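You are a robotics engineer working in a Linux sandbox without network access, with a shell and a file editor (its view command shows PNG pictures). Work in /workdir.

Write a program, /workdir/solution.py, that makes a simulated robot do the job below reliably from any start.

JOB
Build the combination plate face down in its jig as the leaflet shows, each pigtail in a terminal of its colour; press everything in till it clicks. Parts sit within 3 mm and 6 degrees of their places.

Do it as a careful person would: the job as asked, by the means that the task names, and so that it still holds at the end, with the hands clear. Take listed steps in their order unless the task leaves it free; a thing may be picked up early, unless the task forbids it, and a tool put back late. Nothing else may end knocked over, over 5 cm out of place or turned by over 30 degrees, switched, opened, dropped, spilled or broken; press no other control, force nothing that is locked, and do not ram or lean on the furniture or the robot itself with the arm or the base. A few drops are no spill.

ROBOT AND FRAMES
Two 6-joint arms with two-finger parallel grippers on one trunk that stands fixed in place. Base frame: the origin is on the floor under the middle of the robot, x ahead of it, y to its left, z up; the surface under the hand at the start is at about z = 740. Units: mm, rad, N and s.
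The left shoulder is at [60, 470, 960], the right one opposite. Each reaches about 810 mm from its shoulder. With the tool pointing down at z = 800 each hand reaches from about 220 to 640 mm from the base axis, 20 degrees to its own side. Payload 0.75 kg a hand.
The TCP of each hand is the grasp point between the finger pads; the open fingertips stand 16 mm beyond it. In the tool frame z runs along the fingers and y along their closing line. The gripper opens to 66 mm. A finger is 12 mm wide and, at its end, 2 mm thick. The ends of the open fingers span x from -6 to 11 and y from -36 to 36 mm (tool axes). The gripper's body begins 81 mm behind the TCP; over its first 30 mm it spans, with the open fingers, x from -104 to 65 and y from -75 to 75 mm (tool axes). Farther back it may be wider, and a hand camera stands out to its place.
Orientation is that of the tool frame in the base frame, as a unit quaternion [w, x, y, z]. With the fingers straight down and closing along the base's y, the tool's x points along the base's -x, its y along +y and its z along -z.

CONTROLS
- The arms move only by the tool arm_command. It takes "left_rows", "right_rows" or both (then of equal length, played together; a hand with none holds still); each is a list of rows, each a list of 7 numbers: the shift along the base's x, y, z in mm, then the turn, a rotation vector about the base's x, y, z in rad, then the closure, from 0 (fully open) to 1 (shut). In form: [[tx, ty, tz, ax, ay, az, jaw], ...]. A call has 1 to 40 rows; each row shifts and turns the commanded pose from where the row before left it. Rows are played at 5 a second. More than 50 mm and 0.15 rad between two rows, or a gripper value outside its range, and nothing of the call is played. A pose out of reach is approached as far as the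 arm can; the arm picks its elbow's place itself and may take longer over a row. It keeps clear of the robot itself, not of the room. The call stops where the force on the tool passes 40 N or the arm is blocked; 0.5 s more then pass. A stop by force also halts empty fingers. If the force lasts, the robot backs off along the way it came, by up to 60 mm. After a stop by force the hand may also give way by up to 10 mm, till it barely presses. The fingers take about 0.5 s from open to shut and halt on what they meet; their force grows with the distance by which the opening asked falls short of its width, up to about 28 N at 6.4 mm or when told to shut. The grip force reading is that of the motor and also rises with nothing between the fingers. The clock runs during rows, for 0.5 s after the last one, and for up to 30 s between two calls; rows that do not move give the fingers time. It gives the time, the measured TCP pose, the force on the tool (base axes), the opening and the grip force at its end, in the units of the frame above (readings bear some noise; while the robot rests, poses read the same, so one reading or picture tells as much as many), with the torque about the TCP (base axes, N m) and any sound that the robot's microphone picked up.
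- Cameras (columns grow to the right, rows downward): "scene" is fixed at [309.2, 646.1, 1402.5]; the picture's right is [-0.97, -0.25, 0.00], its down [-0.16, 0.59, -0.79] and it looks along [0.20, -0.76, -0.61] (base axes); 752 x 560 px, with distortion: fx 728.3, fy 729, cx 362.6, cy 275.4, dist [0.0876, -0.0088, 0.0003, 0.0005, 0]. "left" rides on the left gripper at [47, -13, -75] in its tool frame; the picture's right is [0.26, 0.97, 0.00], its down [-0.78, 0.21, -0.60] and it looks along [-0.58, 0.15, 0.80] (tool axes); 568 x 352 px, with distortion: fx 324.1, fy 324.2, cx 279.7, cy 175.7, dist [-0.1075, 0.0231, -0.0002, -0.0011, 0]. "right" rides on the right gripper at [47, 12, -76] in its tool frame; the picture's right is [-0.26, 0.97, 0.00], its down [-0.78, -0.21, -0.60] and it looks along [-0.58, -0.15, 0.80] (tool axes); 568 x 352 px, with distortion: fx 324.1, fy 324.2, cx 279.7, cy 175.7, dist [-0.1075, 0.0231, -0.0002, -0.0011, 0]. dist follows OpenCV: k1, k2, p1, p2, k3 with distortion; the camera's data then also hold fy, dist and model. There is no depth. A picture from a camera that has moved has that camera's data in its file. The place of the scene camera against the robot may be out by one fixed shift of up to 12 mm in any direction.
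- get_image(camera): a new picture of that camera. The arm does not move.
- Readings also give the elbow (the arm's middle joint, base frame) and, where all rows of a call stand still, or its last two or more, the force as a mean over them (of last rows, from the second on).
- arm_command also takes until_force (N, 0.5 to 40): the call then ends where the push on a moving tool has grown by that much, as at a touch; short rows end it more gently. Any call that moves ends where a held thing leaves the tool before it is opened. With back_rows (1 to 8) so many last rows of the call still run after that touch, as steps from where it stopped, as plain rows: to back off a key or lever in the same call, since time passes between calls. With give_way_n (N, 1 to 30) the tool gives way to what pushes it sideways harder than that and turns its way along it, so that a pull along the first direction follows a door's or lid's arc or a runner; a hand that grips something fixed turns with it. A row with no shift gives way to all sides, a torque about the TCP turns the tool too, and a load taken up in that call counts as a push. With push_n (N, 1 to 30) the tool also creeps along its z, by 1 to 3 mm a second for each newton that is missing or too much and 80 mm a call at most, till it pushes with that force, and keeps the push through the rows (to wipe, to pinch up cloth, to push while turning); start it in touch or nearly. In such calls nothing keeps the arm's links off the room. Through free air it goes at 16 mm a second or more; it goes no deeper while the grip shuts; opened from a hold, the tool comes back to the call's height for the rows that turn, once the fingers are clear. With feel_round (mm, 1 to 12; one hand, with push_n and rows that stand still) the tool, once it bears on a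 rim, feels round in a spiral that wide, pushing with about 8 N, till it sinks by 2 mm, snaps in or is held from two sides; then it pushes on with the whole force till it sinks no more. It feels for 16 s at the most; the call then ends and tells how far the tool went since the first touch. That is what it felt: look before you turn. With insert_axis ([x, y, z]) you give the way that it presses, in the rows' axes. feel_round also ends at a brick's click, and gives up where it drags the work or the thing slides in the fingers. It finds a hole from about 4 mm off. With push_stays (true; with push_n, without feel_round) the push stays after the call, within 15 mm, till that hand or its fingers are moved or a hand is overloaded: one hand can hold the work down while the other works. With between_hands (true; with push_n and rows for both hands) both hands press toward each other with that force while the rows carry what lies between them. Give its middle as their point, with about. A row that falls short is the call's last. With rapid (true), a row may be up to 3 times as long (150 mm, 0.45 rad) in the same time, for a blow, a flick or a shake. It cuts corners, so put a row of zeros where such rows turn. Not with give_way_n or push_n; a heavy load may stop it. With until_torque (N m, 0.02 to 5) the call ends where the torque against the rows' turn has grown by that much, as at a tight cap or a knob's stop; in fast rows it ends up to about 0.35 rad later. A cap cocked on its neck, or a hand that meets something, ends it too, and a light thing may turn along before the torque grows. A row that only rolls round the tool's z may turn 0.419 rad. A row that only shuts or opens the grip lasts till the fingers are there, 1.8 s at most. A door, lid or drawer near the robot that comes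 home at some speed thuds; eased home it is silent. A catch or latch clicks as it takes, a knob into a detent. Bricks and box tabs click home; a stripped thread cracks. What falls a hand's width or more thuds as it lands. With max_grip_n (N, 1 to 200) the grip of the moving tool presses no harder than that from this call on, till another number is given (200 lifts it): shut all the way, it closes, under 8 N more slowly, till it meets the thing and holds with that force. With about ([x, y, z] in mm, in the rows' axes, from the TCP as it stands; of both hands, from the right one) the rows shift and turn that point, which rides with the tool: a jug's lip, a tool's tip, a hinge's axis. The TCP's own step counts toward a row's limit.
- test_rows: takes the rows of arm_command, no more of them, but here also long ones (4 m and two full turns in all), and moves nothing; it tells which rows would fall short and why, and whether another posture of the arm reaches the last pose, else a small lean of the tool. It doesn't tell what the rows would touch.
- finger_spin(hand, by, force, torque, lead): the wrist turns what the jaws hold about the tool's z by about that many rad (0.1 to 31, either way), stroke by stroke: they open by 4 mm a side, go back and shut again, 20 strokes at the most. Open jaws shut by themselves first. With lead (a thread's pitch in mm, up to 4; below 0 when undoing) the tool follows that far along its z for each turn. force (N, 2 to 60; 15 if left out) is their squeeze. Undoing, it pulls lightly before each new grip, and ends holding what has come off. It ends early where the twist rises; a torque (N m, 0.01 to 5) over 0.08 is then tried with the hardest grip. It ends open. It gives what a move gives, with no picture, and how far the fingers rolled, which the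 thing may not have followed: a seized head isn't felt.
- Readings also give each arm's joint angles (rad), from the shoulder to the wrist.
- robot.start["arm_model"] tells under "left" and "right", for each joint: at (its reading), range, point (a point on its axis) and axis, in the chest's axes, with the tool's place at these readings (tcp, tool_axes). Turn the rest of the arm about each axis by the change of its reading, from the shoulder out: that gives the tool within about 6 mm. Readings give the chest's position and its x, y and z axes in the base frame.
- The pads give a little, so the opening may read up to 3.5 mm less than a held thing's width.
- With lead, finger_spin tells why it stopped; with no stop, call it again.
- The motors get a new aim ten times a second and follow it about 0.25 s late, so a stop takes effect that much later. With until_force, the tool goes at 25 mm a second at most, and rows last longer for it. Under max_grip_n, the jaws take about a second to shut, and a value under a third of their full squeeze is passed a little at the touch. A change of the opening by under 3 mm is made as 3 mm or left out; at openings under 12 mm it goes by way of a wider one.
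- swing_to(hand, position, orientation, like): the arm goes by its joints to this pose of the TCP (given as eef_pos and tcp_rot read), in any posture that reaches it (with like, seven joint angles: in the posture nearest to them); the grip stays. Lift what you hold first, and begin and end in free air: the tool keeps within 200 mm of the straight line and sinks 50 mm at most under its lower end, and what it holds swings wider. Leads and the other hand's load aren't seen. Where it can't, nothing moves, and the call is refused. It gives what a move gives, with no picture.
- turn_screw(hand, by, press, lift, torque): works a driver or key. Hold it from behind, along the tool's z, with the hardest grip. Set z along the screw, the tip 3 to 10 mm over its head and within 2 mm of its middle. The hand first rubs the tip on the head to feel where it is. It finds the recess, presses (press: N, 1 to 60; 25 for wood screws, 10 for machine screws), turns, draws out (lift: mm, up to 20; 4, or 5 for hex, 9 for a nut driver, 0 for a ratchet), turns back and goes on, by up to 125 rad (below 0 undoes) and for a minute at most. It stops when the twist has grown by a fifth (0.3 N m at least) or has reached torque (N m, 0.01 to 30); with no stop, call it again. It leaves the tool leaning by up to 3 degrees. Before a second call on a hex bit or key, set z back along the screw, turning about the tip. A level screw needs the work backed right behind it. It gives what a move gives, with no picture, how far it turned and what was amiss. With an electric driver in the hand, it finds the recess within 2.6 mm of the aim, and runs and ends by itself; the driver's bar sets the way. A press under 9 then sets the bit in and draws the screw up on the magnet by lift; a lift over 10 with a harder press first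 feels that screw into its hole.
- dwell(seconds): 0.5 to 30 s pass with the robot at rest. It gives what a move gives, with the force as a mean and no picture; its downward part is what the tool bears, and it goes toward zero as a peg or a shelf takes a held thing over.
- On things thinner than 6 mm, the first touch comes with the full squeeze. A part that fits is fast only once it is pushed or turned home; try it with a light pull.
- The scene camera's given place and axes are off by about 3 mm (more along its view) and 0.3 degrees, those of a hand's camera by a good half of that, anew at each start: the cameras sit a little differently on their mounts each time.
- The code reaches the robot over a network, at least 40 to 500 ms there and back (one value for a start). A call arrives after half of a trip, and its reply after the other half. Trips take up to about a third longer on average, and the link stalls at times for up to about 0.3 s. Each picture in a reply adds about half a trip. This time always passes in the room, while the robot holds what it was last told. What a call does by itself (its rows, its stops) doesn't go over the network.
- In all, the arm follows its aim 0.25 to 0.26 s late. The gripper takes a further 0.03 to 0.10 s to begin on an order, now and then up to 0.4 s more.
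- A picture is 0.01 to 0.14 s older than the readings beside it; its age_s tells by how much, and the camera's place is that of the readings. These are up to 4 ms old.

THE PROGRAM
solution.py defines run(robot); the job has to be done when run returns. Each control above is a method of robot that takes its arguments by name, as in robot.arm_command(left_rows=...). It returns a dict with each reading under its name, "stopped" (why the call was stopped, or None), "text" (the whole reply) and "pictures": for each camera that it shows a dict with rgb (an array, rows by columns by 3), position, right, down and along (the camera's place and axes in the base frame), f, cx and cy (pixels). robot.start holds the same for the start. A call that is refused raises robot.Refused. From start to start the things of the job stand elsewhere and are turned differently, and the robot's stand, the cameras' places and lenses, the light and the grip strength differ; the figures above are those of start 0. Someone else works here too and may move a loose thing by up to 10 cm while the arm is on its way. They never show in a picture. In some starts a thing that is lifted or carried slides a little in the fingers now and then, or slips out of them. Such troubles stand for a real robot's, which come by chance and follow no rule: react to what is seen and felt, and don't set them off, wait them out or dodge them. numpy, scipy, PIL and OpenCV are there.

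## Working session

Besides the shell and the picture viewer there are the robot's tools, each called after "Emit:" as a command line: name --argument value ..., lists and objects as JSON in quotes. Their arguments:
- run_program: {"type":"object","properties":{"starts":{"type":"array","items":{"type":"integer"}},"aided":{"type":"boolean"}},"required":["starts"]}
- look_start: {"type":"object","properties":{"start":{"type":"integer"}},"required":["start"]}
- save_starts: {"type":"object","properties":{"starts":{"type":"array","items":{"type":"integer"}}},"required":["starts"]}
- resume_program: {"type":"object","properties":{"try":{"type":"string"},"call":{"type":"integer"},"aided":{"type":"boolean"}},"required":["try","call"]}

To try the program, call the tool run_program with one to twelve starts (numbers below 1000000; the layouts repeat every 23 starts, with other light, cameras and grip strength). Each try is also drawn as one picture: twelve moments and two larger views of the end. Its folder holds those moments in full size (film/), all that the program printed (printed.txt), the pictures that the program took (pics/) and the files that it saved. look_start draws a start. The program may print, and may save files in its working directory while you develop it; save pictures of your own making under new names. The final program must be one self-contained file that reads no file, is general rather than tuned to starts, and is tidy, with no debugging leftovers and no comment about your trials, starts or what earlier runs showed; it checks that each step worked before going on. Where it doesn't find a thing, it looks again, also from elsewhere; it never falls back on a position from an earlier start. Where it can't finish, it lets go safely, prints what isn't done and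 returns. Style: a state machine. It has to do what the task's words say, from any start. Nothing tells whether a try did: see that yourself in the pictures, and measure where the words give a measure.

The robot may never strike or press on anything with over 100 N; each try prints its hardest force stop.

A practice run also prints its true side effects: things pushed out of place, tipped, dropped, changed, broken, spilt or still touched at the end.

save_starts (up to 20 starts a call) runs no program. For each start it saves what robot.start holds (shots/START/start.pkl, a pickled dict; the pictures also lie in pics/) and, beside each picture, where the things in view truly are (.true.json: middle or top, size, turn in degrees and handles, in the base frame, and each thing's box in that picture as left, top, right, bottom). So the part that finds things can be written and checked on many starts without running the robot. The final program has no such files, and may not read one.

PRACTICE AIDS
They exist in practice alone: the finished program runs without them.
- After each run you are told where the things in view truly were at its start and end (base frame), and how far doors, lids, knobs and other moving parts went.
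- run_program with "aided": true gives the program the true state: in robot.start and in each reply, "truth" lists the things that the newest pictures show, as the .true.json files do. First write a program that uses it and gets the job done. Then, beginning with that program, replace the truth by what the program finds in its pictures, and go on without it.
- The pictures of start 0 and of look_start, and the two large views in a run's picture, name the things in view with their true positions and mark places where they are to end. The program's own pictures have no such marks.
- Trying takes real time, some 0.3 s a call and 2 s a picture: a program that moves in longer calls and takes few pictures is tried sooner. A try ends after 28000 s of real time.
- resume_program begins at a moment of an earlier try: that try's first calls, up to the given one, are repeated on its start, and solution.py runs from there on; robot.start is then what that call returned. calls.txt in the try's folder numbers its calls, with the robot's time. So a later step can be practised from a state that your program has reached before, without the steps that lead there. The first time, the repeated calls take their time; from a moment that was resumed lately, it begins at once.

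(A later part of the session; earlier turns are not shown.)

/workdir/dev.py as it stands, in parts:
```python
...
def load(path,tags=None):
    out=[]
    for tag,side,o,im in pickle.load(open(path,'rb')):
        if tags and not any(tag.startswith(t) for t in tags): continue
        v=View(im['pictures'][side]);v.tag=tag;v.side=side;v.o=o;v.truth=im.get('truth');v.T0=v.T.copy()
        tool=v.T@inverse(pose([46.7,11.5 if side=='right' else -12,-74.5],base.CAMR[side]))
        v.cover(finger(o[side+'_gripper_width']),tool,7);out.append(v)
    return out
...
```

```bash
cd /workdir && cat > endsheet.py <<'E'
import glob, json, os, re
import numpy as np, cv2
ends={110:(490,-130),111:(540,-80),112:(490,20),113:(489,-31),114:(490,20),115:(489,-30),116:(541,-29),117:(540,-80),118:(490,-81),119:(489,-81)}
tiles=[]
for s,(x,y) in ends.items():
    fs=sorted(glob.glob(f'runs/061_start{s}/pics/*.png'),key=lambda f:int(os.path.basename(f).split('_')[0]))
    f=fs[-1]
    im=cv2.imread(f); c=json.load(open(f[:-4]+'.json'))
    d=np.array([x,y,800.])-np.array(c['position'])
    fx=c.get('f',c.get('fx'))
    u=c['cx']+fx*d@np.array(c['right'])/(d@np.array(c['along'])); v=c['cy']+fx*d@np.array(c['down'])/(d@np.array(c['along']))
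    t=cv2.getRectSubPix(im,(220,220),(float(u),float(v)))
    t=cv2.resize(t,(330,330),interpolation=cv2.INTER_CUBIC)
    cv2.putText(t,str(s),(5,20),0,0.7,(0,255,255),2)
    tiles.append(t)
cv2.imwrite('v/ends_061.png',np.vstack([np.hstack(tiles[:5]),np.hstack(tiles[5:])]))
E
python3 endsheet.py; grep -nE "open\(|pickle|truth|imread|np\.load|imwrite|\bstart [0-9]|TODO" solution.py | head; sed -n 1,30p solution.py; python3 -m pyflakes solution.py 2>&1 | head
```

```text
"""Build the combination plate in its jig: plate, frame, three modules and seven pigtails.

The arms are first calibrated on the jig. Each part is then found in the hands' pictures by its edges, picked up
(with a new grip on the table where it lies the wrong way up), measured in the hand and pressed in till it clicks.
The state machine that orders and checks the steps is the class Job, at the end.
"""

import functools
import itertools
import math
from collections import Counter

import cv2
import numpy as np
from scipy import ndimage
from scipy.optimize import linear_sum_assignment
from scipy.spatial import ConvexHull
from scipy.spatial.transform import Rotation

# ---------------------------------------------------------------------------
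# Geometry. Poses are 4 x 4 matrices, lengths mm, angles rad.
# ---------------------------------------------------------------------------

DEG = math.pi / 180
UP = np.array([0.0, 0.0, 1.0])
DOWN = np.diag([-1.0, 1.0, -1.0])
HALF_TURN = np.diag([-1.0, -1.0, 1.0, 1.0])
TABLE_Z = 740.0
python3.13: No module named pyflakes
```

View /workdir/v/ends_061.png

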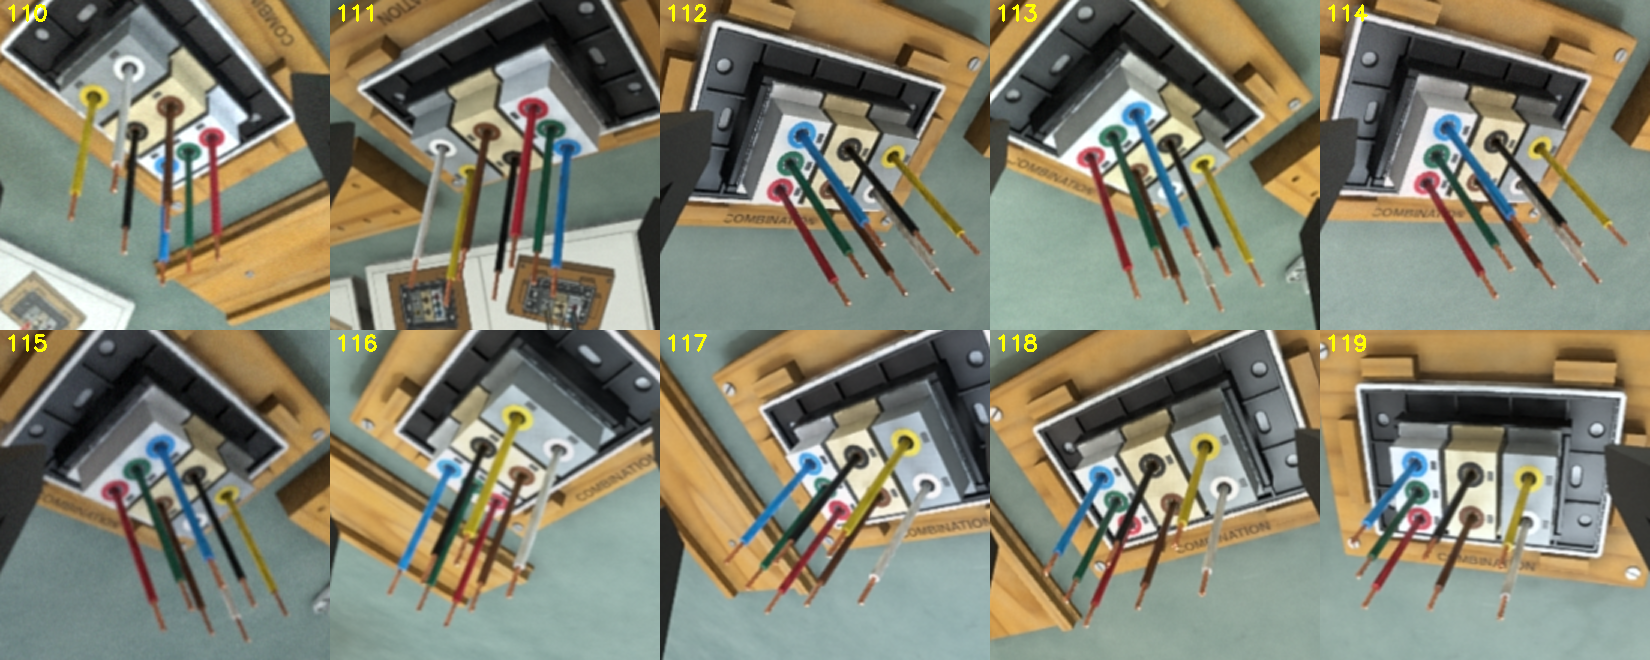

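Emit:
run_program --starts '[120,121,122,123,124,125,126,127,128,129,130,131]'

```text
start 120: the program ran to its end; ended at 2397 s after 1291 calls; force stops 0; side effects: none; picture: runs/062_start120/film.png
truly, at the start (base frame, mm): white face plate middle [342.0, 27.0, 744.0], turned 35.0 degrees; black module frame middle [589.0, 249.0, 755.0], turned -94.0 degrees; white socket module middle [649.0, -211.0, 751.0], turned -51.0 degrees; cream switch module middle [382.0, -145.0, 751.0], turned -99.0 degrees; grey bell push module middle [650.0, -64.0, 751.0], turned -47.0 degrees; blue pigtail middle [598.0, -168.0, 788.0], turned -90.0 degrees; green pigtail middle [599.0, -200.0, 788.0], turned -90.0 degrees; red pigtail middle [561.0, -167.0, 788.0], turned -90.0 degrees; black pigtail middle [598.0, -232.0, 788.0], turned -90.0 degrees; brown pigtail middle [561.0, -199.0, 788.0], turned -90.0 degrees; yellow pigtail middle [597.0, -264.0, 788.0], turned -90.0 degrees; white pigtail middle [562.0, -232.0, 788.0], turned -90.0 degrees; third blue terminal lever middle [493.0, -364.0, 776.0], turned to 60.0 degrees (shut 0.0, open 60.0); third orange terminal lever middle [510.0, -356.0, 776.0], turned to 60.0 degrees (shut 0.0, open 60.0); second blue terminal lever middle [501.0, -382.0, 776.0], turned to 60.0 degrees (shut 0.0, open 60.0); second orange terminal lever middle [519.0, -374.0, 776.0], turned to 60.0 degrees (shut 0.0, open 60.0)
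truly, at the end (base frame, mm): white face plate middle [541.0, -30.0, 762.0], turned 90.0 degrees; black module frame middle [541.0, -30.0, 768.0], turned -90.0 degrees; white socket module middle [541.0, -6.0, 775.0], turned -90.0 degrees; cream switch module middle [541.0, -30.0, 775.0], turned -90.0 degrees; grey bell push module middle [541.0, -54.0, 775.0], turned -90.0 degrees; blue pigtail middle [554.0, -5.0, 819.0], turned -37.0 degrees; green pigtail middle [541.0, -6.0, 819.0], turned -141.0 degrees; red pigtail middle [528.0, -6.0, 819.0], turned -65.0 degrees; black pigtail middle [551.0, -30.0, 819.0], turned -47.0 degrees; brown pigtail middle [531.0, -29.0, 819.0], turned -78.0 degrees; yellow pigtail middle [551.0, -54.0, 819.0], turned -62.0 degrees; white pigtail middle [531.0, -54.0, 819.0], turned -34.0 degrees; third blue terminal lever middle [493.0, -364.0, 776.0], turned to 60.0 degrees (shut 0.0, open 60.0); second blue terminal lever middle [501.0, -382.0, 776.0], turned to 60.0 degrees (shut 0.0, open 60.0); first blue terminal lever middle [510.0, -400.0, 776.0], turned to 60.0 degrees (shut 0.0, open 60.0); third orange terminal lever middle [510.0, -356.0, 776.0], turned to 60.0 degrees (shut 0.0, open 60.0)
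truly, parts that move: third blue terminal lever turns from 0 (shut) to 60 (open) degrees: 60 at the start, 60 to 60 on the way, 60 at the end; third orange terminal lever turns from 0 (shut) to 60 (open) degrees: 60 at the start, 60 to 60 on the way, 60 at the end; second blue terminal lever turns from 0 (shut) to 60 (open) degrees: 60 at the start, 60 to 60 on the way, 60 at the end; second orange terminal lever turns from 0 (shut) to 60 (open) degrees: 60 at the start, 60 to 60 on the way, 60 at the end; first blue terminal lever turns from 0 (shut) to 60 (open) degrees: 60 at the start, 60 to 60 on the way, 60 at the end; first orange terminal lever turns from 0 (shut) to 60 (open) degrees: 60 at the start, 60 to 60 on the way, 60 at the end
Step: look round
Step: lay plate
Step: lay frame
Step: try frame
Step: click frame
Step: fit module
Step: fit module
Step: fit module
Step: fit module
Step: read pigtails
Step: fit pigtail
Step: fit pigtail
Trouble: the green pigtail lies so in the hand that it cannot be placed
Step: fit pigtail
Step: fit pigtail
Step: fit pigtail
Step: fit pigtail
Step: fit pigtail
Step: fit pigtail
Step: fit pigtail
Step: check
The plate is built.

start 121: the program ran to its end; ended at 2067 s after 1227 calls; force stops 0; side effects: none; picture: runs/062_start121/film.png
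truly, at the start (base frame, mm): white face plate middle [467.0, 239.0, 753.0], turned 119.0 degrees; black module frame middle [653.0, 190.0, 759.0], turned 147.0 degrees; white socket module middle [359.0, -16.0, 751.0], turned -35.0 degrees; cream switch module middle [514.0, -189.0, 751.0], turned -166.0 degrees; grey bell push module middle [309.0, 81.0, 751.0], turned 137.0 degrees; blue pigtail middle [598.0, -168.0, 788.0], turned -90.0 degrees; green pigtail middle [599.0, -200.0, 788.0], turned -90.0 degrees; red pigtail middle [561.0, -167.0, 788.0], turned -90.0 degrees; black pigtail middle [598.0, -232.0, 788.0], turned -90.0 degrees; brown pigtail middle [561.0, -198.0, 788.0], turned -90.0 degrees; yellow pigtail middle [597.0, -264.0, 788.0], turned -90.0 degrees; white pigtail middle [562.0, -232.0, 788.0], turned -90.0 degrees; third blue terminal lever middle [493.0, -364.0, 776.0], turned to 60.0 degrees (shut 0.0, open 60.0); third orange terminal lever middle [510.0, -356.0, 776.0], turned to 60.0 degrees (shut 0.0, open 60.0); second blue terminal lever middle [502.0, -382.0, 776.0], turned to 60.0 degrees (shut 0.0, open 60.0); second orange terminal lever middle [519.0, -374.0, 776.0], turned to 60.0 degrees (shut 0.0, open 60.0)
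truly, at the end (base frame, mm): white face plate middle [541.0, -29.0, 762.0], turned -90.0 degrees; black module frame middle [541.0, -29.0, 768.0], turned -90.0 degrees; white socket module middle [541.0, -5.0, 775.0], turned -90.0 degrees; cream switch module middle [541.0, -29.0, 775.0], turned -90.0 degrees; grey bell push module middle [541.0, -53.0, 775.0], turned -91.0 degrees; blue pigtail middle [554.0, -5.0, 819.0], turned -56.0 degrees; green pigtail middle [541.0, -5.0, 819.0], turned -63.0 degrees; red pigtail middle [528.0, -5.0, 819.0], turned -68.0 degrees; black pigtail middle [551.0, -29.0, 819.0], turned -39.0 degrees; brown pigtail middle [531.0, -29.0, 819.0], turned -78.0 degrees; yellow pigtail middle [551.0, -53.0, 819.0], turned -39.0 degrees; white pigtail middle [531.0, -53.0, 819.0], turned -30.0 degrees; third blue terminal lever middle [493.0, -364.0, 776.0], turned to 60.0 degrees (shut 0.0, open 60.0); second blue terminal lever middle [502.0, -382.0, 776.0], turned to 60.0 degrees (shut 0.0, open 60.0); first blue terminal lever middle [510.0, -399.0, 776.0], turned to 60.0 degrees (shut 0.0, open 60.0); third orange terminal lever middle [510.0, -356.0, 776.0], turned to 60.0 degrees (shut 0.0, open 60.0)
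truly, parts that move: third blue terminal lever turns from 0 (shut) to 60 (open) degrees: 60 at the start, 60 to 60 on the way, 60 at the end; third orange terminal lever turns from 0 (shut) to 60 (open) degrees: 60 at the start, 60 to 60 on the way, 60 at the end; second blue terminal lever turns from 0 (shut) to 60 (open) degrees: 60 at the start, 60 to 60 on the way, 60 at the end; second orange terminal lever turns from 0 (shut) to 60 (open) degrees: 60 at the start, 60 to 60 on the way, 60 at the end; first blue terminal lever turns from 0 (shut) to 60 (open) degrees: 60 at the start, 60 to 60 on the way, 60 at the end; first orange terminal lever turns from 0 (shut) to 60 (open) degrees: 60 at the start, 60 to 60 on the way, 60 at the end
Step: look round
Step: lay plate
Step: lay frame
Step: try frame
Step: turn frame
Step: lay frame
Step: try frame
Step: click frame
Step: fit module
Step: fit module
Step: fit module
Step: fit module
Step: read pigtails
Step: fit pigtail
Step: fit pigtail
Step: fit pigtail
Step: fit pigtail
Step: fit pigtail
Step: fit pigtail
Step: fit pigtail
Step: fit pigtail
Step: check
The plate is built.

start 122: the program ran to its end; ended at 2181 s after 1353 calls; force stops 0; side effects: none; picture: runs/062_start122/film.png
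truly, at the start (base frame, mm): white face plate middle [465.0, 159.0, 753.0], turned 35.0 degrees; black module frame middle [658.0, 129.0, 756.0], turned 108.0 degrees; white socket module middle [412.0, -183.0, 751.0], turned -142.0 degrees; cream switch module middle [515.0, -206.0, 757.0], turned 97.0 degrees; grey bell push module middle [389.0, 2.0, 751.0], turned -21.0 degrees; blue pigtail middle [598.0, -218.0, 788.0], turned -90.0 degrees; green pigtail middle [599.0, -250.0, 788.0], turned -90.0 degrees; red pigtail middle [561.0, -217.0, 788.0], turned -90.0 degrees; black pigtail middle [598.0, -282.0, 788.0], turned -90.0 degrees; brown pigtail middle [561.0, -249.0, 788.0], turned -90.0 degrees; yellow pigtail middle [597.0, -314.0, 788.0], turned -90.0 degrees; white pigtail middle [562.0, -282.0, 788.0], turned -90.0 degrees; third blue terminal lever middle [493.0, -414.0, 776.0], turned to 60.0 degrees (shut 0.0, open 60.0); third orange terminal lever middle [510.0, -406.0, 776.0], turned to 60.0 degrees (shut 0.0, open 60.0); second blue terminal lever middle [501.0, -432.0, 776.0], turned to 60.0 degrees (shut 0.0, open 60.0); second orange terminal lever middle [519.0, -424.0, 776.0], turned to 60.0 degrees (shut 0.0, open 60.0)
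truly, at the end (base frame, mm): white face plate middle [539.0, -81.0, 762.0], turned -90.0 degrees; black module frame middle [539.0, -81.0, 768.0], turned -90.0 degrees; white socket module middle [539.0, -57.0, 775.0], turned -89.0 degrees; cream switch module middle [539.0, -81.0, 775.0], turned -90.0 degrees; grey bell push module middle [539.0, -105.0, 775.0], turned -90.0 degrees; blue pigtail middle [552.0, -56.0, 819.0], turned -49.0 degrees; green pigtail middle [539.0, -57.0, 819.0], turned -61.0 degrees; red pigtail middle [526.0, -57.0, 819.0], turned -87.0 degrees; black pigtail middle [549.0, -81.0, 819.0], turned -20.0 degrees; brown pigtail middle [529.0, -81.0, 819.0], turned -111.0 degrees; yellow pigtail middle [549.0, -105.0, 819.0], turned -46.0 degrees; white pigtail middle [529.0, -104.0, 819.0], turned -26.0 degrees; third blue terminal lever middle [493.0, -414.0, 776.0], turned to 60.0 degrees (shut 0.0, open 60.0); second blue terminal lever middle [501.0, -432.0, 776.0], turned to 60.0 degrees (shut 0.0, open 60.0); first blue terminal lever middle [510.0, -450.0, 776.0], turned to 60.0 degrees (shut 0.0, open 60.0); third orange terminal lever middle [510.0, -406.0, 776.0], turned to 60.0 degrees (shut 0.0, open 60.0)
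truly, parts that move: third blue terminal lever turns from 0 (shut) to 60 (open) degrees: 60 at the start, 60 to 60 on the way, 60 at the end; third orange terminal lever turns from 0 (shut) to 60 (open) degrees: 60 at the start, 60 to 60 on the way, 60 at the end; second blue terminal lever turns from 0 (shut) to 60 (open) degrees: 60 at the start, 60 to 60 on the way, 60 at the end; second orange terminal lever turns from 0 (shut) to 60 (open) degrees: 60 at the start, 60 to 60 on the way, 60 at the end; first blue terminal lever turns from 0 (shut) to 60 (open) degrees: 60 at the start, 60 to 60 on the way, 60 at the end; first orange terminal lever turns from 0 (shut) to 60 (open) degrees: 60 at the start, 60 to 60 on the way, 60 at the end
Step: look round
Step: lay plate
Trouble: the plate does not lie flat in the jig
Step: lay plate
Step: lay frame
Step: try frame
Trouble: the module is no longer there
Step: try frame
Step: turn frame
Step: lay frame
Step: try frame
Step: click frame
Step: fit module
Step: fit module
Step: fit module
Step: fit module
Step: read pigtails
Step: fit pigtail
Step: fit pigtail
Step: fit pigtail
Step: fit pigtail
Step: fit pigtail
Step: fit pigtail
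Step: fit pigtail
Step: fit pigtail
Step: check
The plate is built.

start 123: the program ran to its end; ended at 2392 s after 1318 calls; force stops 0; side effects: none; picture: runs/062_start123/film.png
truly, at the start (base frame, mm): white face plate middle [351.0, 40.0, 744.0], turned -30.0 degrees; black module frame middle [533.0, 134.0, 759.0], turned -165.0 degrees; white socket module middle [345.0, -256.0, 751.0], turned 131.0 degrees; cream switch module middle [408.0, -112.0, 751.0], turned -45.0 degrees; grey bell push module middle [459.0, -273.0, 751.0], turned -66.0 degrees; blue pigtail middle [598.0, -218.0, 788.0], turned -90.0 degrees; green pigtail middle [599.0, -250.0, 788.0], turned -90.0 degrees; red pigtail middle [561.0, -217.0, 788.0], turned -90.0 degrees; black pigtail middle [598.0, -282.0, 788.0], turned -90.0 degrees; brown pigtail middle [561.0, -249.0, 788.0], turned -90.0 degrees; yellow pigtail middle [597.0, -314.0, 788.0], turned -90.0 degrees; white pigtail middle [562.0, -282.0, 788.0], turned -90.0 degrees; third blue terminal lever middle [493.0, -414.0, 776.0], turned to 60.0 degrees (shut 0.0, open 60.0); third orange terminal lever middle [510.0, -406.0, 776.0], turned to 60.0 degrees (shut 0.0, open 60.0); second blue terminal lever middle [501.0, -432.0, 776.0], turned to 60.0 degrees (shut 0.0, open 60.0); second orange terminal lever middle [519.0, -424.0, 776.0], turned to 60.0 degrees (shut 0.0, open 60.0)
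truly, at the end (base frame, mm): white face plate middle [540.0, -81.0, 762.0], turned -90.0 degrees; black module frame middle [540.0, -81.0, 768.0], turned -90.0 degrees; white socket module middle [540.0, -57.0, 776.0], turned -90.0 degrees; cream switch module middle [540.0, -81.0, 775.0], turned -90.0 degrees; grey bell push module middle [413.0, 0.0, 757.0], turned 148.0 degrees; blue pigtail middle [598.0, -218.0, 788.0], turned -90.0 degrees; green pigtail middle [599.0, -250.0, 788.0], turned -90.0 degrees; red pigtail middle [561.0, -217.0, 788.0], turned -90.0 degrees; black pigtail middle [598.0, -282.0, 788.0], turned -90.0 degrees; brown pigtail middle [561.0, -249.0, 788.0], turned -90.0 degrees; yellow pigtail middle [597.0, -314.0, 788.0], turned -90.0 degrees; white pigtail middle [562.0, -282.0, 788.0], turned -90.0 degrees; third blue terminal lever middle [493.0, -414.0, 776.0], turned to 60.0 degrees (shut 0.0, open 60.0); second blue terminal lever middle [501.0, -432.0, 776.0], turned to 60.0 degrees (shut 0.0, open 60.0); first blue terminal lever middle [510.0, -450.0, 776.0], turned to 60.0 degrees (shut 0.0, open 60.0); third orange terminal lever middle [510.0, -406.0, 776.0], turned to 60.0 degrees (shut 0.0, open 60.0)
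truly, parts that move: third blue terminal lever turns from 0 (shut) to 60 (open) degrees: 60 at the start, 60 to 60 on the way, 60 at the end; third orange terminal lever turns from 0 (shut) to 60 (open) degrees: 60 at the start, 60 to 60 on the way, 60 at the end; second blue terminal lever turns from 0 (shut) to 60 (open) degrees: 60 at the start, 60 to 60 on the way, 60 at the end; second orange terminal lever turns from 0 (shut) to 60 (open) degrees: 60 at the start, 60 to 60 on the way, 60 at the end; first blue terminal lever turns from 0 (shut) to 60 (open) degrees: 60 at the start, 60 to 60 on the way, 60 at the end; first orange terminal lever turns from 0 (shut) to 60 (open) degrees: 60 at the start, 60 to 60 on the way, 60 at the end
Step: look round
Step: lay plate
Step: lay frame
Step: try frame
Step: turn frame
Step: lay frame
Step: try frame
Step: click frame
Step: fit module
Step: fit module
Step: fit module
Trouble: the bell push is no longer there
Step: fit module
Trouble: the bell push was not found
Step: fit module
Trouble: the bell push was not found
Step: fit module
Trouble: the bell push was not found
Step: fit module
Trouble: the bell push was not found
Step: fit module
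Trouble: the bell push was not found
Not done: bell push, blue pigtail, green pigtail, red pigtail, black pigtail, brown pigtail, yellow pigtail, white pigtail, the last check

start 124: the program ran to its end; ended at 2446 s after 1281 calls; force stops 0; side effects: none; picture: runs/062_start124/film.png
truly, at the start (base frame, mm): white face plate middle [377.0, 196.0, 753.0], turned 158.0 degrees; black module frame middle [597.0, 317.0, 759.0], turned -46.0 degrees; white socket module middle [348.0, -57.0, 751.0], turned -10.0 degrees; cream switch module middle [324.0, 72.0, 751.0], turned -81.0 degrees; grey bell push module middle [397.0, 95.0, 751.0], turned -48.0 degrees; blue pigtail middle [548.0, -68.0, 788.0], turned -90.0 degrees; green pigtail middle [549.0, -100.0, 788.0], turned -90.0 degrees; red pigtail middle [511.0, -67.0, 788.0], turned -90.0 degrees; black pigtail middle [548.0, -132.0, 788.0], turned -90.0 degrees; brown pigtail middle [511.0, -98.0, 788.0], turned -90.0 degrees; yellow pigtail middle [547.0, -164.0, 788.0], turned -90.0 degrees; white pigtail middle [512.0, -132.0, 788.0], turned -90.0 degrees; third blue terminal lever middle [443.0, -264.0, 776.0], turned to 60.0 degrees (shut 0.0, open 60.0); third orange terminal lever middle [460.0, -256.0, 776.0], turned to 60.0 degrees (shut 0.0, open 60.0); second blue terminal lever middle [452.0, -282.0, 776.0], turned to 60.0 degrees (shut 0.0, open 60.0); second orange terminal lever middle [469.0, -274.0, 776.0], turned to 60.0 degrees (shut 0.0, open 60.0)
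truly, at the end (base frame, mm): white face plate middle [491.0, 71.0, 762.0], turned 90.0 degrees; black module frame middle [491.0, 71.0, 768.0], turned -90.0 degrees; white socket module middle [491.0, 95.0, 775.0], turned -90.0 degrees; cream switch module middle [491.0, 71.0, 775.0], turned -90.0 degrees; grey bell push module middle [491.0, 47.0, 775.0], turned -89.0 degrees; blue pigtail middle [504.0, 95.0, 819.0], turned 0.0 degrees; green pigtail middle [491.0, 95.0, 819.0], turned -27.0 degrees; red pigtail middle [478.0, 95.0, 819.0], turned -40.0 degrees; black pigtail middle [501.0, 71.0, 819.0], turned -21.0 degrees; brown pigtail middle [481.0, 71.0, 819.0], turned -42.0 degrees; yellow pigtail middle [500.0, 47.0, 819.0], turned -143.0 degrees; white pigtail middle [480.0, 47.0, 819.0], turned -49.0 degrees; third blue terminal lever middle [443.0, -264.0, 776.0], turned to 60.0 degrees (shut 0.0, open 60.0); lever-terminal switch middle [460.0, -278.0, 754.0], turned -65.0 degrees; blue bridge lead middle [408.0, -640.0, 765.0], turned -90.0 degrees; triple switch leaflet middle [749.0, -470.0, 873.0], turned -90.0 degrees
truly, parts that move: third blue terminal lever turns from 0 (shut) to 60 (open) degrees: 60 at the start, 60 to 60 on the way, 60 at the end; third orange terminal lever turns from 0 (shut) to 60 (open) degrees: 60 at the start, 60 to 60 on the way, 60 at the end; second blue terminal lever turns from 0 (shut) to 60 (open) degrees: 60 at the start, 60 to 60 on the way, 60 at the end; second orange terminal lever turns from 0 (shut) to 60 (open) degrees: 60 at the start, 60 to 60 on the way, 60 at the end; first blue terminal lever turns from 0 (shut) to 60 (open) degrees: 60 at the start, 60 to 60 on the way, 60 at the end; first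 orange terminal lever turns from 0 (shut) to 60 (open) degrees: 60 at the start, 60 to 60 on the way, 60 at the end
Step: look round
Step: lay plate
Step: lay frame
Step: try frame
Step: click frame
Step: fit module
Step: fit module
Step: fit module
Trouble: the fingers missed the bell push
Step: fit module
Step: fit module
Step: read pigtails
Step: fit pigtail
Step: fit pigtail
Step: fit pigtail
Step: fit pigtail
Trouble: the black pigtail lies so in the hand that it cannot be placed
Step: fit pigtail
Step: fit pigtail
Step: fit pigtail
Step: fit pigtail
Step: fit pigtail
Step: check
The plate is built.

start 125: the program ran to its end; ended at 1822 s after 1027 calls; force stops 0; side effects: none; picture: runs/062_start125/film.png
truly, at the start (base frame, mm): white face plate middle [406.0, 103.0, 753.0], turned -18.0 degrees; black module frame middle [582.0, 25.0, 760.0], turned -54.0 degrees; white socket module middle [626.0, -256.0, 751.0], turned 131.0 degrees; cream switch module middle [343.0, -157.0, 751.0], turned -147.0 degrees; grey bell push module middle [343.0, -39.0, 751.0], turned 137.0 degrees; blue pigtail middle [548.0, -268.0, 788.0], turned -90.0 degrees; green pigtail middle [549.0, -300.0, 788.0], turned -90.0 degrees; red pigtail middle [511.0, -267.0, 788.0], turned -90.0 degrees; black pigtail middle [548.0, -332.0, 788.0], turned -90.0 degrees; brown pigtail middle [511.0, -299.0, 788.0], turned -90.0 degrees; yellow pigtail middle [547.0, -364.0, 788.0], turned -90.0 degrees; white pigtail middle [512.0, -332.0, 788.0], turned -90.0 degrees; third orange terminal lever middle [460.0, -456.0, 776.0], turned to 60.0 degrees (shut 0.0, open 60.0); third blue terminal lever middle [443.0, -464.0, 776.0], turned to 60.0 degrees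 (shut 0.0, open 60.0); second orange terminal lever middle [469.0, -474.0, 776.0], turned to 60.0 degrees (shut 0.0, open 60.0); second blue terminal lever middle [451.0, -482.0, 776.0], turned to 60.0 degrees (shut 0.0, open 60.0)
truly, at the end (base frame, mm): white face plate middle [491.0, -129.0, 762.0], turned 90.0 degrees; black module frame middle [491.0, -129.0, 768.0], turned -90.0 degrees; white socket module middle [491.0, -105.0, 775.0], turned -90.0 degrees; cream switch module middle [491.0, -129.0, 775.0], turned -90.0 degrees; grey bell push module middle [491.0, -153.0, 775.0], turned -90.0 degrees; blue pigtail middle [504.0, -105.0, 819.0], turned 168.0 degrees; green pigtail middle [491.0, -105.0, 819.0], turned -69.0 degrees; red pigtail middle [478.0, -106.0, 819.0], turned 39.0 degrees; black pigtail middle [501.0, -130.0, 819.0], turned 138.0 degrees; brown pigtail middle [481.0, -129.0, 819.0], turned -130.0 degrees; yellow pigtail middle [501.0, -153.0, 819.0], turned 170.0 degrees; white pigtail middle [481.0, -153.0, 819.0], turned -110.0 degrees; third blue terminal lever middle [443.0, -464.0, 776.0], turned to 60.0 degrees (shut 0.0, open 60.0); second blue terminal lever middle [451.0, -482.0, 776.0], turned to 60.0 degrees (shut 0.0, open 60.0); third orange terminal lever middle [460.0, -456.0, 776.0], turned to 60.0 degrees (shut 0.0, open 60.0); second orange terminal lever middle [469.0, -474.0, 776.0], turned to 60.0 degrees (shut 0.0, open 60.0)
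truly, parts that move: third orange terminal lever turns from 0 (shut) to 60 (open) degrees: 60 at the start, 60 to 60 on the way, 60 at the end; third blue terminal lever turns from 0 (shut) to 60 (open) degrees: 60 at the start, 60 to 60 on the way, 60 at the end; second orange terminal lever turns from 0 (shut) to 60 (open) degrees: 60 at the start, 60 to 60 on the way, 60 at the end; second blue terminal lever turns from 0 (shut) to 60 (open) degrees: 60 at the start, 60 to 60 on the way, 60 at the end; first orange terminal lever turns from 0 (shut) to 60 (open) degrees: 60 at the start, 60 to 60 on the way, 60 at the end
Step: look round
Step: lay plate
Step: lay frame
Step: try frame
Step: click frame
Step: fit module
Step: fit module
Step: fit module
Step: fit module
Step: read pigtails
Step: fit pigtail
Step: fit pigtail
Step: fit pigtail
Step: fit pigtail
Step: fit pigtail
Step: fit pigtail
Step: fit pigtail
Step: fit pigtail
Step: check
The plate is built.

start 126: the program did not end by itself; ended at 1997 s after 1229 calls; force stops 0; side effects: none; picture: runs/062_start126/film.png
truly, at the start (base frame, mm): white face plate middle [501.0, 119.0, 755.0], turned 37.0 degrees; black module frame middle [665.0, -255.0, 748.0], turned 78.0 degrees; white socket module middle [422.0, -183.0, 751.0], turned -139.0 degrees; cream switch module middle [429.0, -54.0, 751.0], turned -7.0 degrees; grey bell push module middle [348.0, -13.0, 751.0], turned -178.0 degrees; blue pigtail middle [598.0, -268.0, 788.0], turned -90.0 degrees; green pigtail middle [599.0, -300.0, 788.0], turned -90.0 degrees; red pigtail middle [561.0, -267.0, 788.0], turned -90.0 degrees; black pigtail middle [598.0, -332.0, 788.0], turned -90.0 degrees; brown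 pigtail middle [561.0, -298.0, 788.0], turned -90.0 degrees; yellow pigtail middle [597.0, -364.0, 788.0], turned -90.0 degrees; white pigtail middle [562.0, -332.0, 788.0], turned -90.0 degrees; third blue terminal lever middle [493.0, -464.0, 776.0], turned to 60.0 degrees (shut 0.0, open 60.0); third orange terminal lever middle [510.0, -456.0, 776.0], turned to 60.0 degrees (shut 0.0, open 60.0); second orange terminal lever middle [519.0, -474.0, 776.0], turned to 60.0 degrees (shut 0.0, open 60.0); first orange terminal lever middle [527.0, -491.0, 776.0], turned to 60.0 degrees (shut 0.0, open 60.0)
truly, at the end (base frame, mm): white face plate middle [540.0, -129.0, 762.0], turned 90.0 degrees; black module frame middle [540.0, -129.0, 768.0], turned -90.0 degrees; white socket module middle [540.0, -105.0, 775.0], turned -90.0 degrees; cream switch module middle [540.0, -129.0, 775.0], turned -90.0 degrees; grey bell push module middle [540.0, -153.0, 775.0], turned -90.0 degrees; blue pigtail middle [553.0, -105.0, 819.0], turned -130.0 degrees; green pigtail middle [540.0, -105.0, 819.0], turned -52.0 degrees; red pigtail middle [527.0, -105.0, 819.0], turned -128.0 degrees; black pigtail middle [550.0, -129.0, 819.0], turned 108.0 degrees; brown pigtail middle [530.0, -129.0, 819.0], turned -137.0 degrees; yellow pigtail middle [550.0, -153.0, 819.0], turned 170.0 degrees; white pigtail middle [562.0, -332.0, 788.0], turned -90.0 degrees; third orange terminal lever middle [510.0, -456.0, 776.0], turned to 60.0 degrees (shut 0.0, open 60.0); second orange terminal lever middle [519.0, -474.0, 776.0], turned to 60.0 degrees (shut 0.0, open 60.0); third blue terminal lever middle [493.0, -464.0, 776.0], turned to 60.0 degrees (shut 0.0, open 60.0); second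 blue terminal lever middle [502.0, -482.0, 776.0], turned to 60.0 degrees (shut 0.0, open 60.0)
truly, parts that move: third blue terminal lever turns from 0 (shut) to 60 (open) degrees: 60 at the start, 60 to 60 on the way, 60 at the end; third orange terminal lever turns from 0 (shut) to 60 (open) degrees: 60 at the start, 60 to 60 on the way, 60 at the end; second orange terminal lever turns from 0 (shut) to 60 (open) degrees: 60 at the start, 60 to 60 on the way, 60 at the end; first orange terminal lever turns from 0 (shut) to 60 (open) degrees: 60 at the start, 60 to 60 on the way, 60 at the end; second blue terminal lever turns from 0 (shut) to 60 (open) degrees: 60 at the start, 60 to 60 on the way, 60 at the end; first blue terminal lever turns from 0 (shut) to 60 (open) degrees: 60 at the start, 60 to 60 on the way, 60 at the end
Step: look round
Step: lay plate
Step: lay frame
Step: try frame
Step: turn frame
Step: lay frame
Step: try frame
Step: click frame
Step: fit module
Step: fit module
Step: fit module
Step: fit module
Step: read pigtails
Step: fit pigtail
Step: fit pigtail
Step: fit pigtail
Step: fit pigtail
Step: fit pigtail
Step: fit pigtail
Step: fit pigtail

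start 127: the program ran to its end; ended at 2345 s after 1333 calls; force stops 0; side effects: none; picture: runs/062_start127/film.png
truly, at the start (base frame, mm): white face plate middle [440.0, 130.0, 753.0], turned 148.0 degrees; black module frame middle [588.0, 222.0, 758.0], turned 92.0 degrees; white socket module middle [621.0, -343.0, 751.0], turned -126.0 degrees; cream switch module middle [684.0, -186.0, 751.0], turned -76.0 degrees; grey bell push module middle [311.0, -253.0, 751.0], turned -59.0 degrees; blue pigtail middle [598.0, -168.0, 788.0], turned -90.0 degrees; green pigtail middle [599.0, -200.0, 788.0], turned -90.0 degrees; red pigtail middle [561.0, -167.0, 788.0], turned -90.0 degrees; black pigtail middle [598.0, -232.0, 788.0], turned -90.0 degrees; brown pigtail middle [561.0, -199.0, 788.0], turned -90.0 degrees; yellow pigtail middle [597.0, -264.0, 788.0], turned -90.0 degrees; white pigtail middle [562.0, -232.0, 788.0], turned -90.0 degrees; third blue terminal lever middle [493.0, -364.0, 776.0], turned to 60.0 degrees (shut 0.0, open 60.0); third orange terminal lever middle [510.0, -356.0, 776.0], turned to 60.0 degrees (shut 0.0, open 60.0); second blue terminal lever middle [501.0, -382.0, 776.0], turned to 60.0 degrees (shut 0.0, open 60.0); second orange terminal lever middle [519.0, -374.0, 776.0], turned to 60.0 degrees (shut 0.0, open 60.0)
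truly, at the end (base frame, mm): white face plate middle [539.0, -30.0, 762.0], turned -90.0 degrees; black module frame middle [539.0, -30.0, 768.0], turned -90.0 degrees; white socket module middle [539.0, -6.0, 775.0], turned -90.0 degrees; cream switch module middle [539.0, -30.0, 775.0], turned -91.0 degrees; grey bell push module middle [539.0, -54.0, 775.0], turned -90.0 degrees; blue pigtail middle [552.0, -6.0, 819.0], turned -49.0 degrees; green pigtail middle [539.0, -6.0, 819.0], turned -73.0 degrees; red pigtail middle [526.0, -6.0, 819.0], turned -46.0 degrees; black pigtail middle [549.0, -30.0, 819.0], turned -59.0 degrees; brown pigtail middle [529.0, -30.0, 819.0], turned -123.0 degrees; yellow pigtail middle [549.0, -54.0, 819.0], turned -60.0 degrees; white pigtail middle [529.0, -54.0, 819.0], turned -47.0 degrees; third blue terminal lever middle [493.0, -364.0, 776.0], turned to 60.0 degrees (shut 0.0, open 60.0); second blue terminal lever middle [501.0, -382.0, 776.0], turned to 60.0 degrees (shut 0.0, open 60.0); first blue terminal lever middle [510.0, -400.0, 776.0], turned to 60.0 degrees (shut 0.0, open 60.0); third orange terminal lever middle [510.0, -356.0, 776.0], turned to 60.0 degrees (shut 0.0, open 60.0)
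truly, parts that move: third blue terminal lever turns from 0 (shut) to 60 (open) degrees: 60 at the start, 60 to 60 on the way, 60 at the end; third orange terminal lever turns from 0 (shut) to 60 (open) degrees: 60 at the start, 60 to 60 on the way, 60 at the end; second blue terminal lever turns from 0 (shut) to 60 (open) degrees: 60 at the start, 60 to 60 on the way, 60 at the end; second orange terminal lever turns from 0 (shut) to 60 (open) degrees: 60 at the start, 60 to 60 on the way, 60 at the end; first blue terminal lever turns from 0 (shut) to 60 (open) degrees: 60 at the start, 60 to 60 on the way, 60 at the end; first orange terminal lever turns from 0 (shut) to 60 (open) degrees: 60 at the start, 60 to 60 on the way, 60 at the end
Step: look round
Step: lay plate
Step: lay frame
Step: try frame
Step: turn frame
Step: lay frame
Step: try frame
Step: click frame
Step: fit module
Step: fit module
Trouble: the fingers missed the switch
Step: fit module
Step: fit module
Step: fit module
Step: read pigtails
Step: fit pigtail
Step: fit pigtail
Step: fit pigtail
Step: fit pigtail
Step: fit pigtail
Step: fit pigtail
Step: fit pigtail
Step: fit pigtail
Step: check
The plate is built.

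start 128: the program ran to its end; ended at 2399 s after 1290 calls; force stops 0; side effects: none; picture: runs/062_start128/film.png
truly, at the start (base frame, mm): white face plate middle [429.0, 314.0, 756.0], turned 114.0 degrees; black module frame middle [589.0, 301.0, 761.0], turned -156.0 degrees; white socket module middle [415.0, -68.0, 751.0], turned 99.0 degrees; cream switch module middle [301.0, 59.0, 751.0], turned 72.0 degrees; grey bell push module middle [622.0, 13.0, 751.0], turned -126.0 degrees; blue pigtail middle [548.0, -68.0, 788.0], turned -90.0 degrees; green pigtail middle [549.0, -100.0, 788.0], turned -90.0 degrees; red pigtail middle [511.0, -67.0, 788.0], turned -90.0 degrees; black pigtail middle [548.0, -132.0, 788.0], turned -90.0 degrees; brown pigtail middle [511.0, -99.0, 788.0], turned -90.0 degrees; yellow pigtail middle [547.0, -164.0, 788.0], turned -90.0 degrees; white pigtail middle [512.0, -132.0, 788.0], turned -90.0 degrees; blue bridge lead middle [408.0, -640.0, 765.0], turned -90.0 degrees; white bridge lead middle [452.0, -640.0, 765.0], turned -90.0 degrees
truly, at the end (base frame, mm): white face plate middle [490.0, 70.0, 762.0], turned 90.0 degrees; black module frame middle [490.0, 70.0, 768.0], turned -90.0 degrees; white socket module middle [490.0, 94.0, 775.0], turned -90.0 degrees; cream switch module middle [490.0, 70.0, 775.0], turned -90.0 degrees; grey bell push module middle [490.0, 46.0, 775.0], turned -90.0 degrees; blue pigtail middle [503.0, 94.0, 819.0], turned -140.0 degrees; green pigtail middle [490.0, 94.0, 819.0], turned -29.0 degrees; red pigtail middle [477.0, 94.0, 819.0], turned -41.0 degrees; black pigtail middle [500.0, 70.0, 819.0], turned -23.0 degrees; brown pigtail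 middle [480.0, 70.0, 819.0], turned -49.0 degrees; yellow pigtail middle [500.0, 46.0, 819.0], turned -130.0 degrees; white pigtail middle [480.0, 46.0, 819.0], turned -48.0 degrees; second blue terminal lever middle [451.0, -282.0, 776.0], turned to 60.0 degrees (shut 0.0, open 60.0); third blue terminal lever middle [443.0, -264.0, 776.0], turned to 60.0 degrees (shut 0.0, open 60.0); second orange terminal lever middle [469.0, -274.0, 776.0], turned to 60.0 degrees (shut 0.0, open 60.0); third orange terminal lever middle [460.0, -256.0, 776.0], turned to 60.0 degrees (shut 0.0, open 60.0)
truly, parts that move: third orange terminal lever turns from 0 (shut) to 60 (open) degrees: 60 at the start, 60 to 60 on the way, 60 at the end; third blue terminal lever turns from 0 (shut) to 60 (open) degrees: 60 at the start, 60 to 60 on the way, 60 at the end; second orange terminal lever turns from 0 (shut) to 60 (open) degrees: 60 at the start, 60 to 60 on the way, 60 at the end; second blue terminal lever turns from 0 (shut) to 60 (open) degrees: 60 at the start, 60 to 60 on the way, 60 at the end; first blue terminal lever turns from 0 (shut) to 60 (open) degrees: 60 at the start, 60 to 60 on the way, 60 at the end; first orange terminal lever turns from 0 (shut) to 60 (open) degrees: 60 at the start, 60 to 60 on the way, 60 at the end
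Step: look round
Step: lay plate
Step: lay frame
Step: try frame
Step: turn frame
Step: lay frame
Step: try frame
Step: click frame
Step: fit module
Step: fit module
Step: fit module
Step: fit module
Step: read pigtails
Step: fit pigtail
Step: fit pigtail
Step: fit pigtail
Step: fit pigtail
Step: fit pigtail
Step: fit pigtail
Step: fit pigtail
Step: fit pigtail
Step: check
The plate is built.

start 129: the program ran to its end; ended at 2146 s after 1278 calls; force stops 0; side effects: none; picture: runs/062_start129/film.png
truly, at the start (base frame, mm): white face plate middle [431.0, 134.0, 756.0], turned -32.0 degrees; black module frame middle [581.0, 76.0, 760.0], turned 79.0 degrees; cream switch module middle [378.0, -52.0, 751.0], turned -172.0 degrees; grey bell push module middle [314.0, -316.0, 751.0], turned 79.0 degrees; blue pigtail middle [548.0, -218.0, 788.0], turned -90.0 degrees; green pigtail middle [549.0, -250.0, 788.0], turned -90.0 degrees; red pigtail middle [511.0, -217.0, 788.0], turned -90.0 degrees; black pigtail middle [548.0, -282.0, 788.0], turned -90.0 degrees; brown pigtail middle [511.0, -249.0, 788.0], turned -90.0 degrees; yellow pigtail middle [547.0, -314.0, 788.0], turned -90.0 degrees; white pigtail middle [512.0, -282.0, 788.0], turned -90.0 degrees; third orange terminal lever middle [460.0, -406.0, 776.0], turned to 60.0 degrees (shut 0.0, open 60.0); third blue terminal lever middle [443.0, -414.0, 776.0], turned to 60.0 degrees (shut 0.0, open 60.0); second orange terminal lever middle [469.0, -424.0, 776.0], turned to 60.0 degrees (shut 0.0, open 60.0); second blue terminal lever middle [451.0, -432.0, 776.0], turned to 60.0 degrees (shut 0.0, open 60.0); first orange terminal lever middle [477.0, -442.0, 776.0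], turned to 60.0 degrees (shut 0.0, open 60.0)
truly, at the end (base frame, mm): white face plate middle [489.0, -81.0, 762.0], turned -90.0 degrees; black module frame middle [489.0, -81.0, 768.0], turned -90.0 degrees; white socket module middle [489.0, -57.0, 775.0], turned -90.0 degrees; cream switch module middle [489.0, -81.0, 775.0], turned -90.0 degrees; grey bell push module middle [489.0, -105.0, 775.0], turned -90.0 degrees; blue pigtail middle [502.0, -57.0, 819.0], turned -1.0 degrees; green pigtail middle [489.0, -57.0, 819.0], turned -55.0 degrees; red pigtail middle [476.0, -56.0, 819.0], turned -134.0 degrees; black pigtail middle [499.0, -81.0, 819.0], turned 136.0 degrees; brown pigtail middle [479.0, -80.0, 819.0], turned -135.0 degrees; yellow pigtail middle [499.0, -105.0, 819.0], turned 165.0 degrees; white pigtail middle [479.0, -105.0, 819.0], turned -37.0 degrees; third blue terminal lever middle [443.0, -414.0, 776.0], turned to 60.0 degrees (shut 0.0, open 60.0); second blue terminal lever middle [451.0, -432.0, 776.0], turned to 60.0 degrees (shut 0.0, open 60.0); first blue terminal lever middle [460.0, -450.0, 776.0], turned to 60.0 degrees (shut 0.0, open 60.0); third orange terminal lever middle [460.0, -406.0, 776.0], turned to 60.0 degrees (shut 0.0, open 60.0)
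truly, parts that move: third orange terminal lever turns from 0 (shut) to 60 (open) degrees: 60 at the start, 60 to 60 on the way, 60 at the end; third blue terminal lever turns from 0 (shut) to 60 (open) degrees: 60 at the start, 60 to 60 on the way, 60 at the end; second orange terminal lever turns from 0 (shut) to 60 (open) degrees: 60 at the start, 60 to 60 on the way, 60 at the end; second blue terminal lever turns from 0 (shut) to 60 (open) degrees: 60 at the start, 60 to 60 on the way, 60 at the end; first orange terminal lever turns from 0 (shut) to 60 (open) degrees: 60 at the start, 60 to 60 on the way, 60 at the end; first blue terminal lever turns from 0 (shut) to 60 (open) degrees: 60 at the start, 60 to 60 on the way, 60 at the end
Step: look round
Step: lay plate
Step: lay frame
Step: try frame
Trouble: the socket is no longer there
Step: try frame
Step: turn frame
Step: lay frame
Step: try frame
Step: click frame
Step: fit module
Step: fit module
Step: fit module
Step: fit module
Step: read pigtails
Step: fit pigtail
Step: fit pigtail
Step: fit pigtail
Step: fit pigtail
Step: fit pigtail
Step: fit pigtail
Step: fit pigtail
Step: fit pigtail
Step: check
The plate is built.

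start 130: the program ran to its end; ended at 2286 s after 1419 calls; force stops 0; side effects: none; picture: runs/062_start130/film.png
truly, at the start (base frame, mm): white face plate middle [365.0, -46.0, 744.0], turned -147.0 degrees; black module frame middle [576.0, 191.0, 760.0], turned 22.0 degrees; white socket module middle [669.0, -98.0, 751.0], turned 73.0 degrees; cream switch module middle [496.0, -271.0, 751.0], turned 23.0 degrees; grey bell push module middle [352.0, -230.0, 751.0], turned -131.0 degrees; blue pigtail middle [598.0, -168.0, 788.0], turned -90.0 degrees; green pigtail middle [599.0, -200.0, 788.0], turned -90.0 degrees; red pigtail middle [561.0, -167.0, 788.0], turned -90.0 degrees; black pigtail middle [598.0, -232.0, 788.0], turned -90.0 degrees; brown pigtail middle [561.0, -199.0, 788.0], turned -90.0 degrees; yellow pigtail middle [597.0, -264.0, 788.0], turned -90.0 degrees; white pigtail middle [562.0, -232.0, 788.0], turned -90.0 degrees; third blue terminal lever middle [493.0, -364.0, 776.0], turned to 60.0 degrees (shut 0.0, open 60.0); second blue terminal lever middle [501.0, -382.0, 776.0], turned to 60.0 degrees (shut 0.0, open 60.0); first blue terminal lever middle [510.0, -400.0, 776.0], turned to 60.0 degrees (shut 0.0, open 60.0); third orange terminal lever middle [510.0, -356.0, 776.0], turned to 60.0 degrees (shut 0.0, open 60.0)
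truly, at the end (base frame, mm): white face plate middle [540.0, -30.0, 762.0], turned -90.0 degrees; black module frame middle [540.0, -30.0, 768.0], turned -90.0 degrees; white socket module middle [540.0, -6.0, 775.0], turned -89.0 degrees; cream switch module middle [540.0, -30.0, 775.0], turned -90.0 degrees; grey bell push module middle [540.0, -54.0, 775.0], turned -90.0 degrees; blue pigtail middle [553.0, -6.0, 819.0], turned -60.0 degrees; green pigtail middle [540.0, -6.0, 819.0], turned -75.0 degrees; red pigtail middle [527.0, -6.0, 819.0], turned -82.0 degrees; black pigtail middle [550.0, -30.0, 819.0], turned -40.0 degrees; brown pigtail middle [530.0, -30.0, 819.0], turned -131.0 degrees; yellow pigtail middle [550.0, -54.0, 819.0], turned -43.0 degrees; white pigtail middle [530.0, -54.0, 819.0], turned -38.0 degrees; third blue terminal lever middle [493.0, -364.0, 776.0], turned to 60.0 degrees (shut 0.0, open 60.0); second blue terminal lever middle [501.0, -382.0, 776.0], turned to 60.0 degrees (shut 0.0, open 60.0); first blue terminal lever middle [510.0, -400.0, 776.0], turned to 60.0 degrees (shut 0.0, open 60.0); third orange terminal lever middle [510.0, -356.0, 776.0], turned to 60.0 degrees (shut 0.0, open 60.0)
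truly, parts that move: third blue terminal lever turns from 0 (shut) to 60 (open) degrees: 60 at the start, 60 to 60 on the way, 60 at the end; second blue terminal lever turns from 0 (shut) to 60 (open) degrees: 60 at the start, 60 to 60 on the way, 60 at the end; first blue terminal lever turns from 0 (shut) to 60 (open) degrees: 60 at the start, 60 to 60 on the way, 60 at the end; third orange terminal lever turns from 0 (shut) to 60 (open) degrees: 60 at the start, 60 to 60 on the way, 60 at the end; second orange terminal lever turns from 0 (shut) to 60 (open) degrees: 60 at the start, 60 to 60 on the way, 60 at the end; first orange terminal lever turns from 0 (shut) to 60 (open) degrees: 60 at the start, 60 to 60 on the way, 60 at the end
Step: look round
Step: lay plate
Step: lay frame
Step: try frame
Step: turn frame
Step: lay frame
Step: try frame
Step: click frame
Step: fit module
Step: fit module
Step: fit module
Step: fit module
Step: read pigtails
Step: fit pigtail
Step: fit pigtail
Step: fit pigtail
Step: fit pigtail
Step: fit pigtail
Step: fit pigtail
Step: fit pigtail
Step: fit pigtail
Step: check
Step: fit pigtail
Step: fit pigtail
Step: check
Step: fit pigtail
Step: fit pigtail
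Step: check
The plate is built.

start 131: the program ran to its end; ended at 2455 s after 1323 calls; force stops 0; side effects: none; picture: runs/062_start131/film.png
truly, at the start (base frame, mm): white face plate middle [325.0, 77.0, 744.0], turned 43.0 degrees; black module frame middle [515.0, 221.0, 759.0], turned -107.0 degrees; white socket module middle [393.0, -43.0, 751.0], turned -27.0 degrees; cream switch module middle [453.0, -273.0, 751.0], turned -57.0 degrees; grey bell push module middle [455.0, -190.0, 751.0], turned -103.0 degrees; blue pigtail middle [548.0, -168.0, 788.0], turned -90.0 degrees; green pigtail middle [549.0, -200.0, 788.0], turned -90.0 degrees; red pigtail middle [511.0, -167.0, 788.0], turned -90.0 degrees; black pigtail middle [548.0, -232.0, 788.0], turned -90.0 degrees; brown pigtail middle [511.0, -199.0, 788.0], turned -90.0 degrees; yellow pigtail middle [547.0, -264.0, 788.0], turned -90.0 degrees; white pigtail middle [512.0, -232.0, 788.0], turned -90.0 degrees; third blue terminal lever middle [443.0, -364.0, 776.0], turned to 60.0 degrees (shut 0.0, open 60.0); third orange terminal lever middle [460.0, -356.0, 776.0], turned to 60.0 degrees (shut 0.0, open 60.0); second blue terminal lever middle [451.0, -382.0, 776.0], turned to 60.0 degrees (shut 0.0, open 60.0); second orange terminal lever middle [469.0, -374.0, 776.0], turned to 60.0 degrees (shut 0.0, open 60.0)
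truly, at the end (base frame, mm): white face plate middle [491.0, -29.0, 762.0], turned -90.0 degrees; black module frame middle [491.0, -29.0, 768.0], turned -90.0 degrees; white socket module middle [491.0, -5.0, 775.0], turned -90.0 degrees; cream switch module middle [491.0, -29.0, 775.0], turned -90.0 degrees; grey bell push module middle [491.0, -53.0, 775.0], turned -90.0 degrees; blue pigtail middle [504.0, -5.0, 819.0], turned -131.0 degrees; green pigtail middle [491.0, -5.0, 819.0], turned -56.0 degrees; red pigtail middle [478.0, -5.0, 819.0], turned -150.0 degrees; black pigtail middle [501.0, -29.0, 819.0], turned 88.0 degrees; brown pigtail middle [481.0, -29.0, 819.0], turned -126.0 degrees; yellow pigtail middle [501.0, -53.0, 819.0], turned -17.0 degrees; white pigtail middle [481.0, -53.0, 819.0], turned -38.0 degrees; second blue terminal lever middle [451.0, -382.0, 776.0], turned to 60.0 degrees (shut 0.0, open 60.0); third blue terminal lever middle [443.0, -364.0, 776.0], turned to 60.0 degrees (shut 0.0, open 60.0); first blue terminal lever middle [460.0, -400.0, 776.0], turned to 60.0 degrees (shut 0.0, open 60.0); second orange terminal lever middle [469.0, -374.0, 776.0], turned to 60.0 degrees (shut 0.0, open 60.0)
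truly, parts that move: third blue terminal lever turns from 0 (shut) to 60 (open) degrees: 60 at the start, 60 to 60 on the way, 60 at the end; third orange terminal lever turns from 0 (shut) to 60 (open) degrees: 60 at the start, 60 to 60 on the way, 60 at the end; second blue terminal lever turns from 0 (shut) to 60 (open) degrees: 60 at the start, 60 to 60 on the way, 60 at the end; second orange terminal lever turns from 0 (shut) to 60 (open) degrees: 60 at the start, 60 to 60 on the way, 60 at the end; first blue terminal lever turns from 0 (shut) to 60 (open) degrees: 60 at the start, 60 to 60 on the way, 60 at the end; first orange terminal lever turns from 0 (shut) to 60 (open) degrees: 60 at the start, 60 to 60 on the way, 60 at the end
Step: look round
Step: lay plate
Trouble: the plate slipped out of the fingers
Step: lay plate
Step: lay frame
Step: try frame
Step: turn frame
Step: lay frame
Step: try frame
Step: click frame
Step: fit module
Step: fit module
Step: fit module
Step: fit module
Step: read pigtails
Step: fit pigtail
Step: fit pigtail
Step: fit pigtail
Step: fit pigtail
Step: fit pigtail
Step: fit pigtail
Step: fit pigtail
Step: fit pigtail
Step: check
The plate is built.
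```

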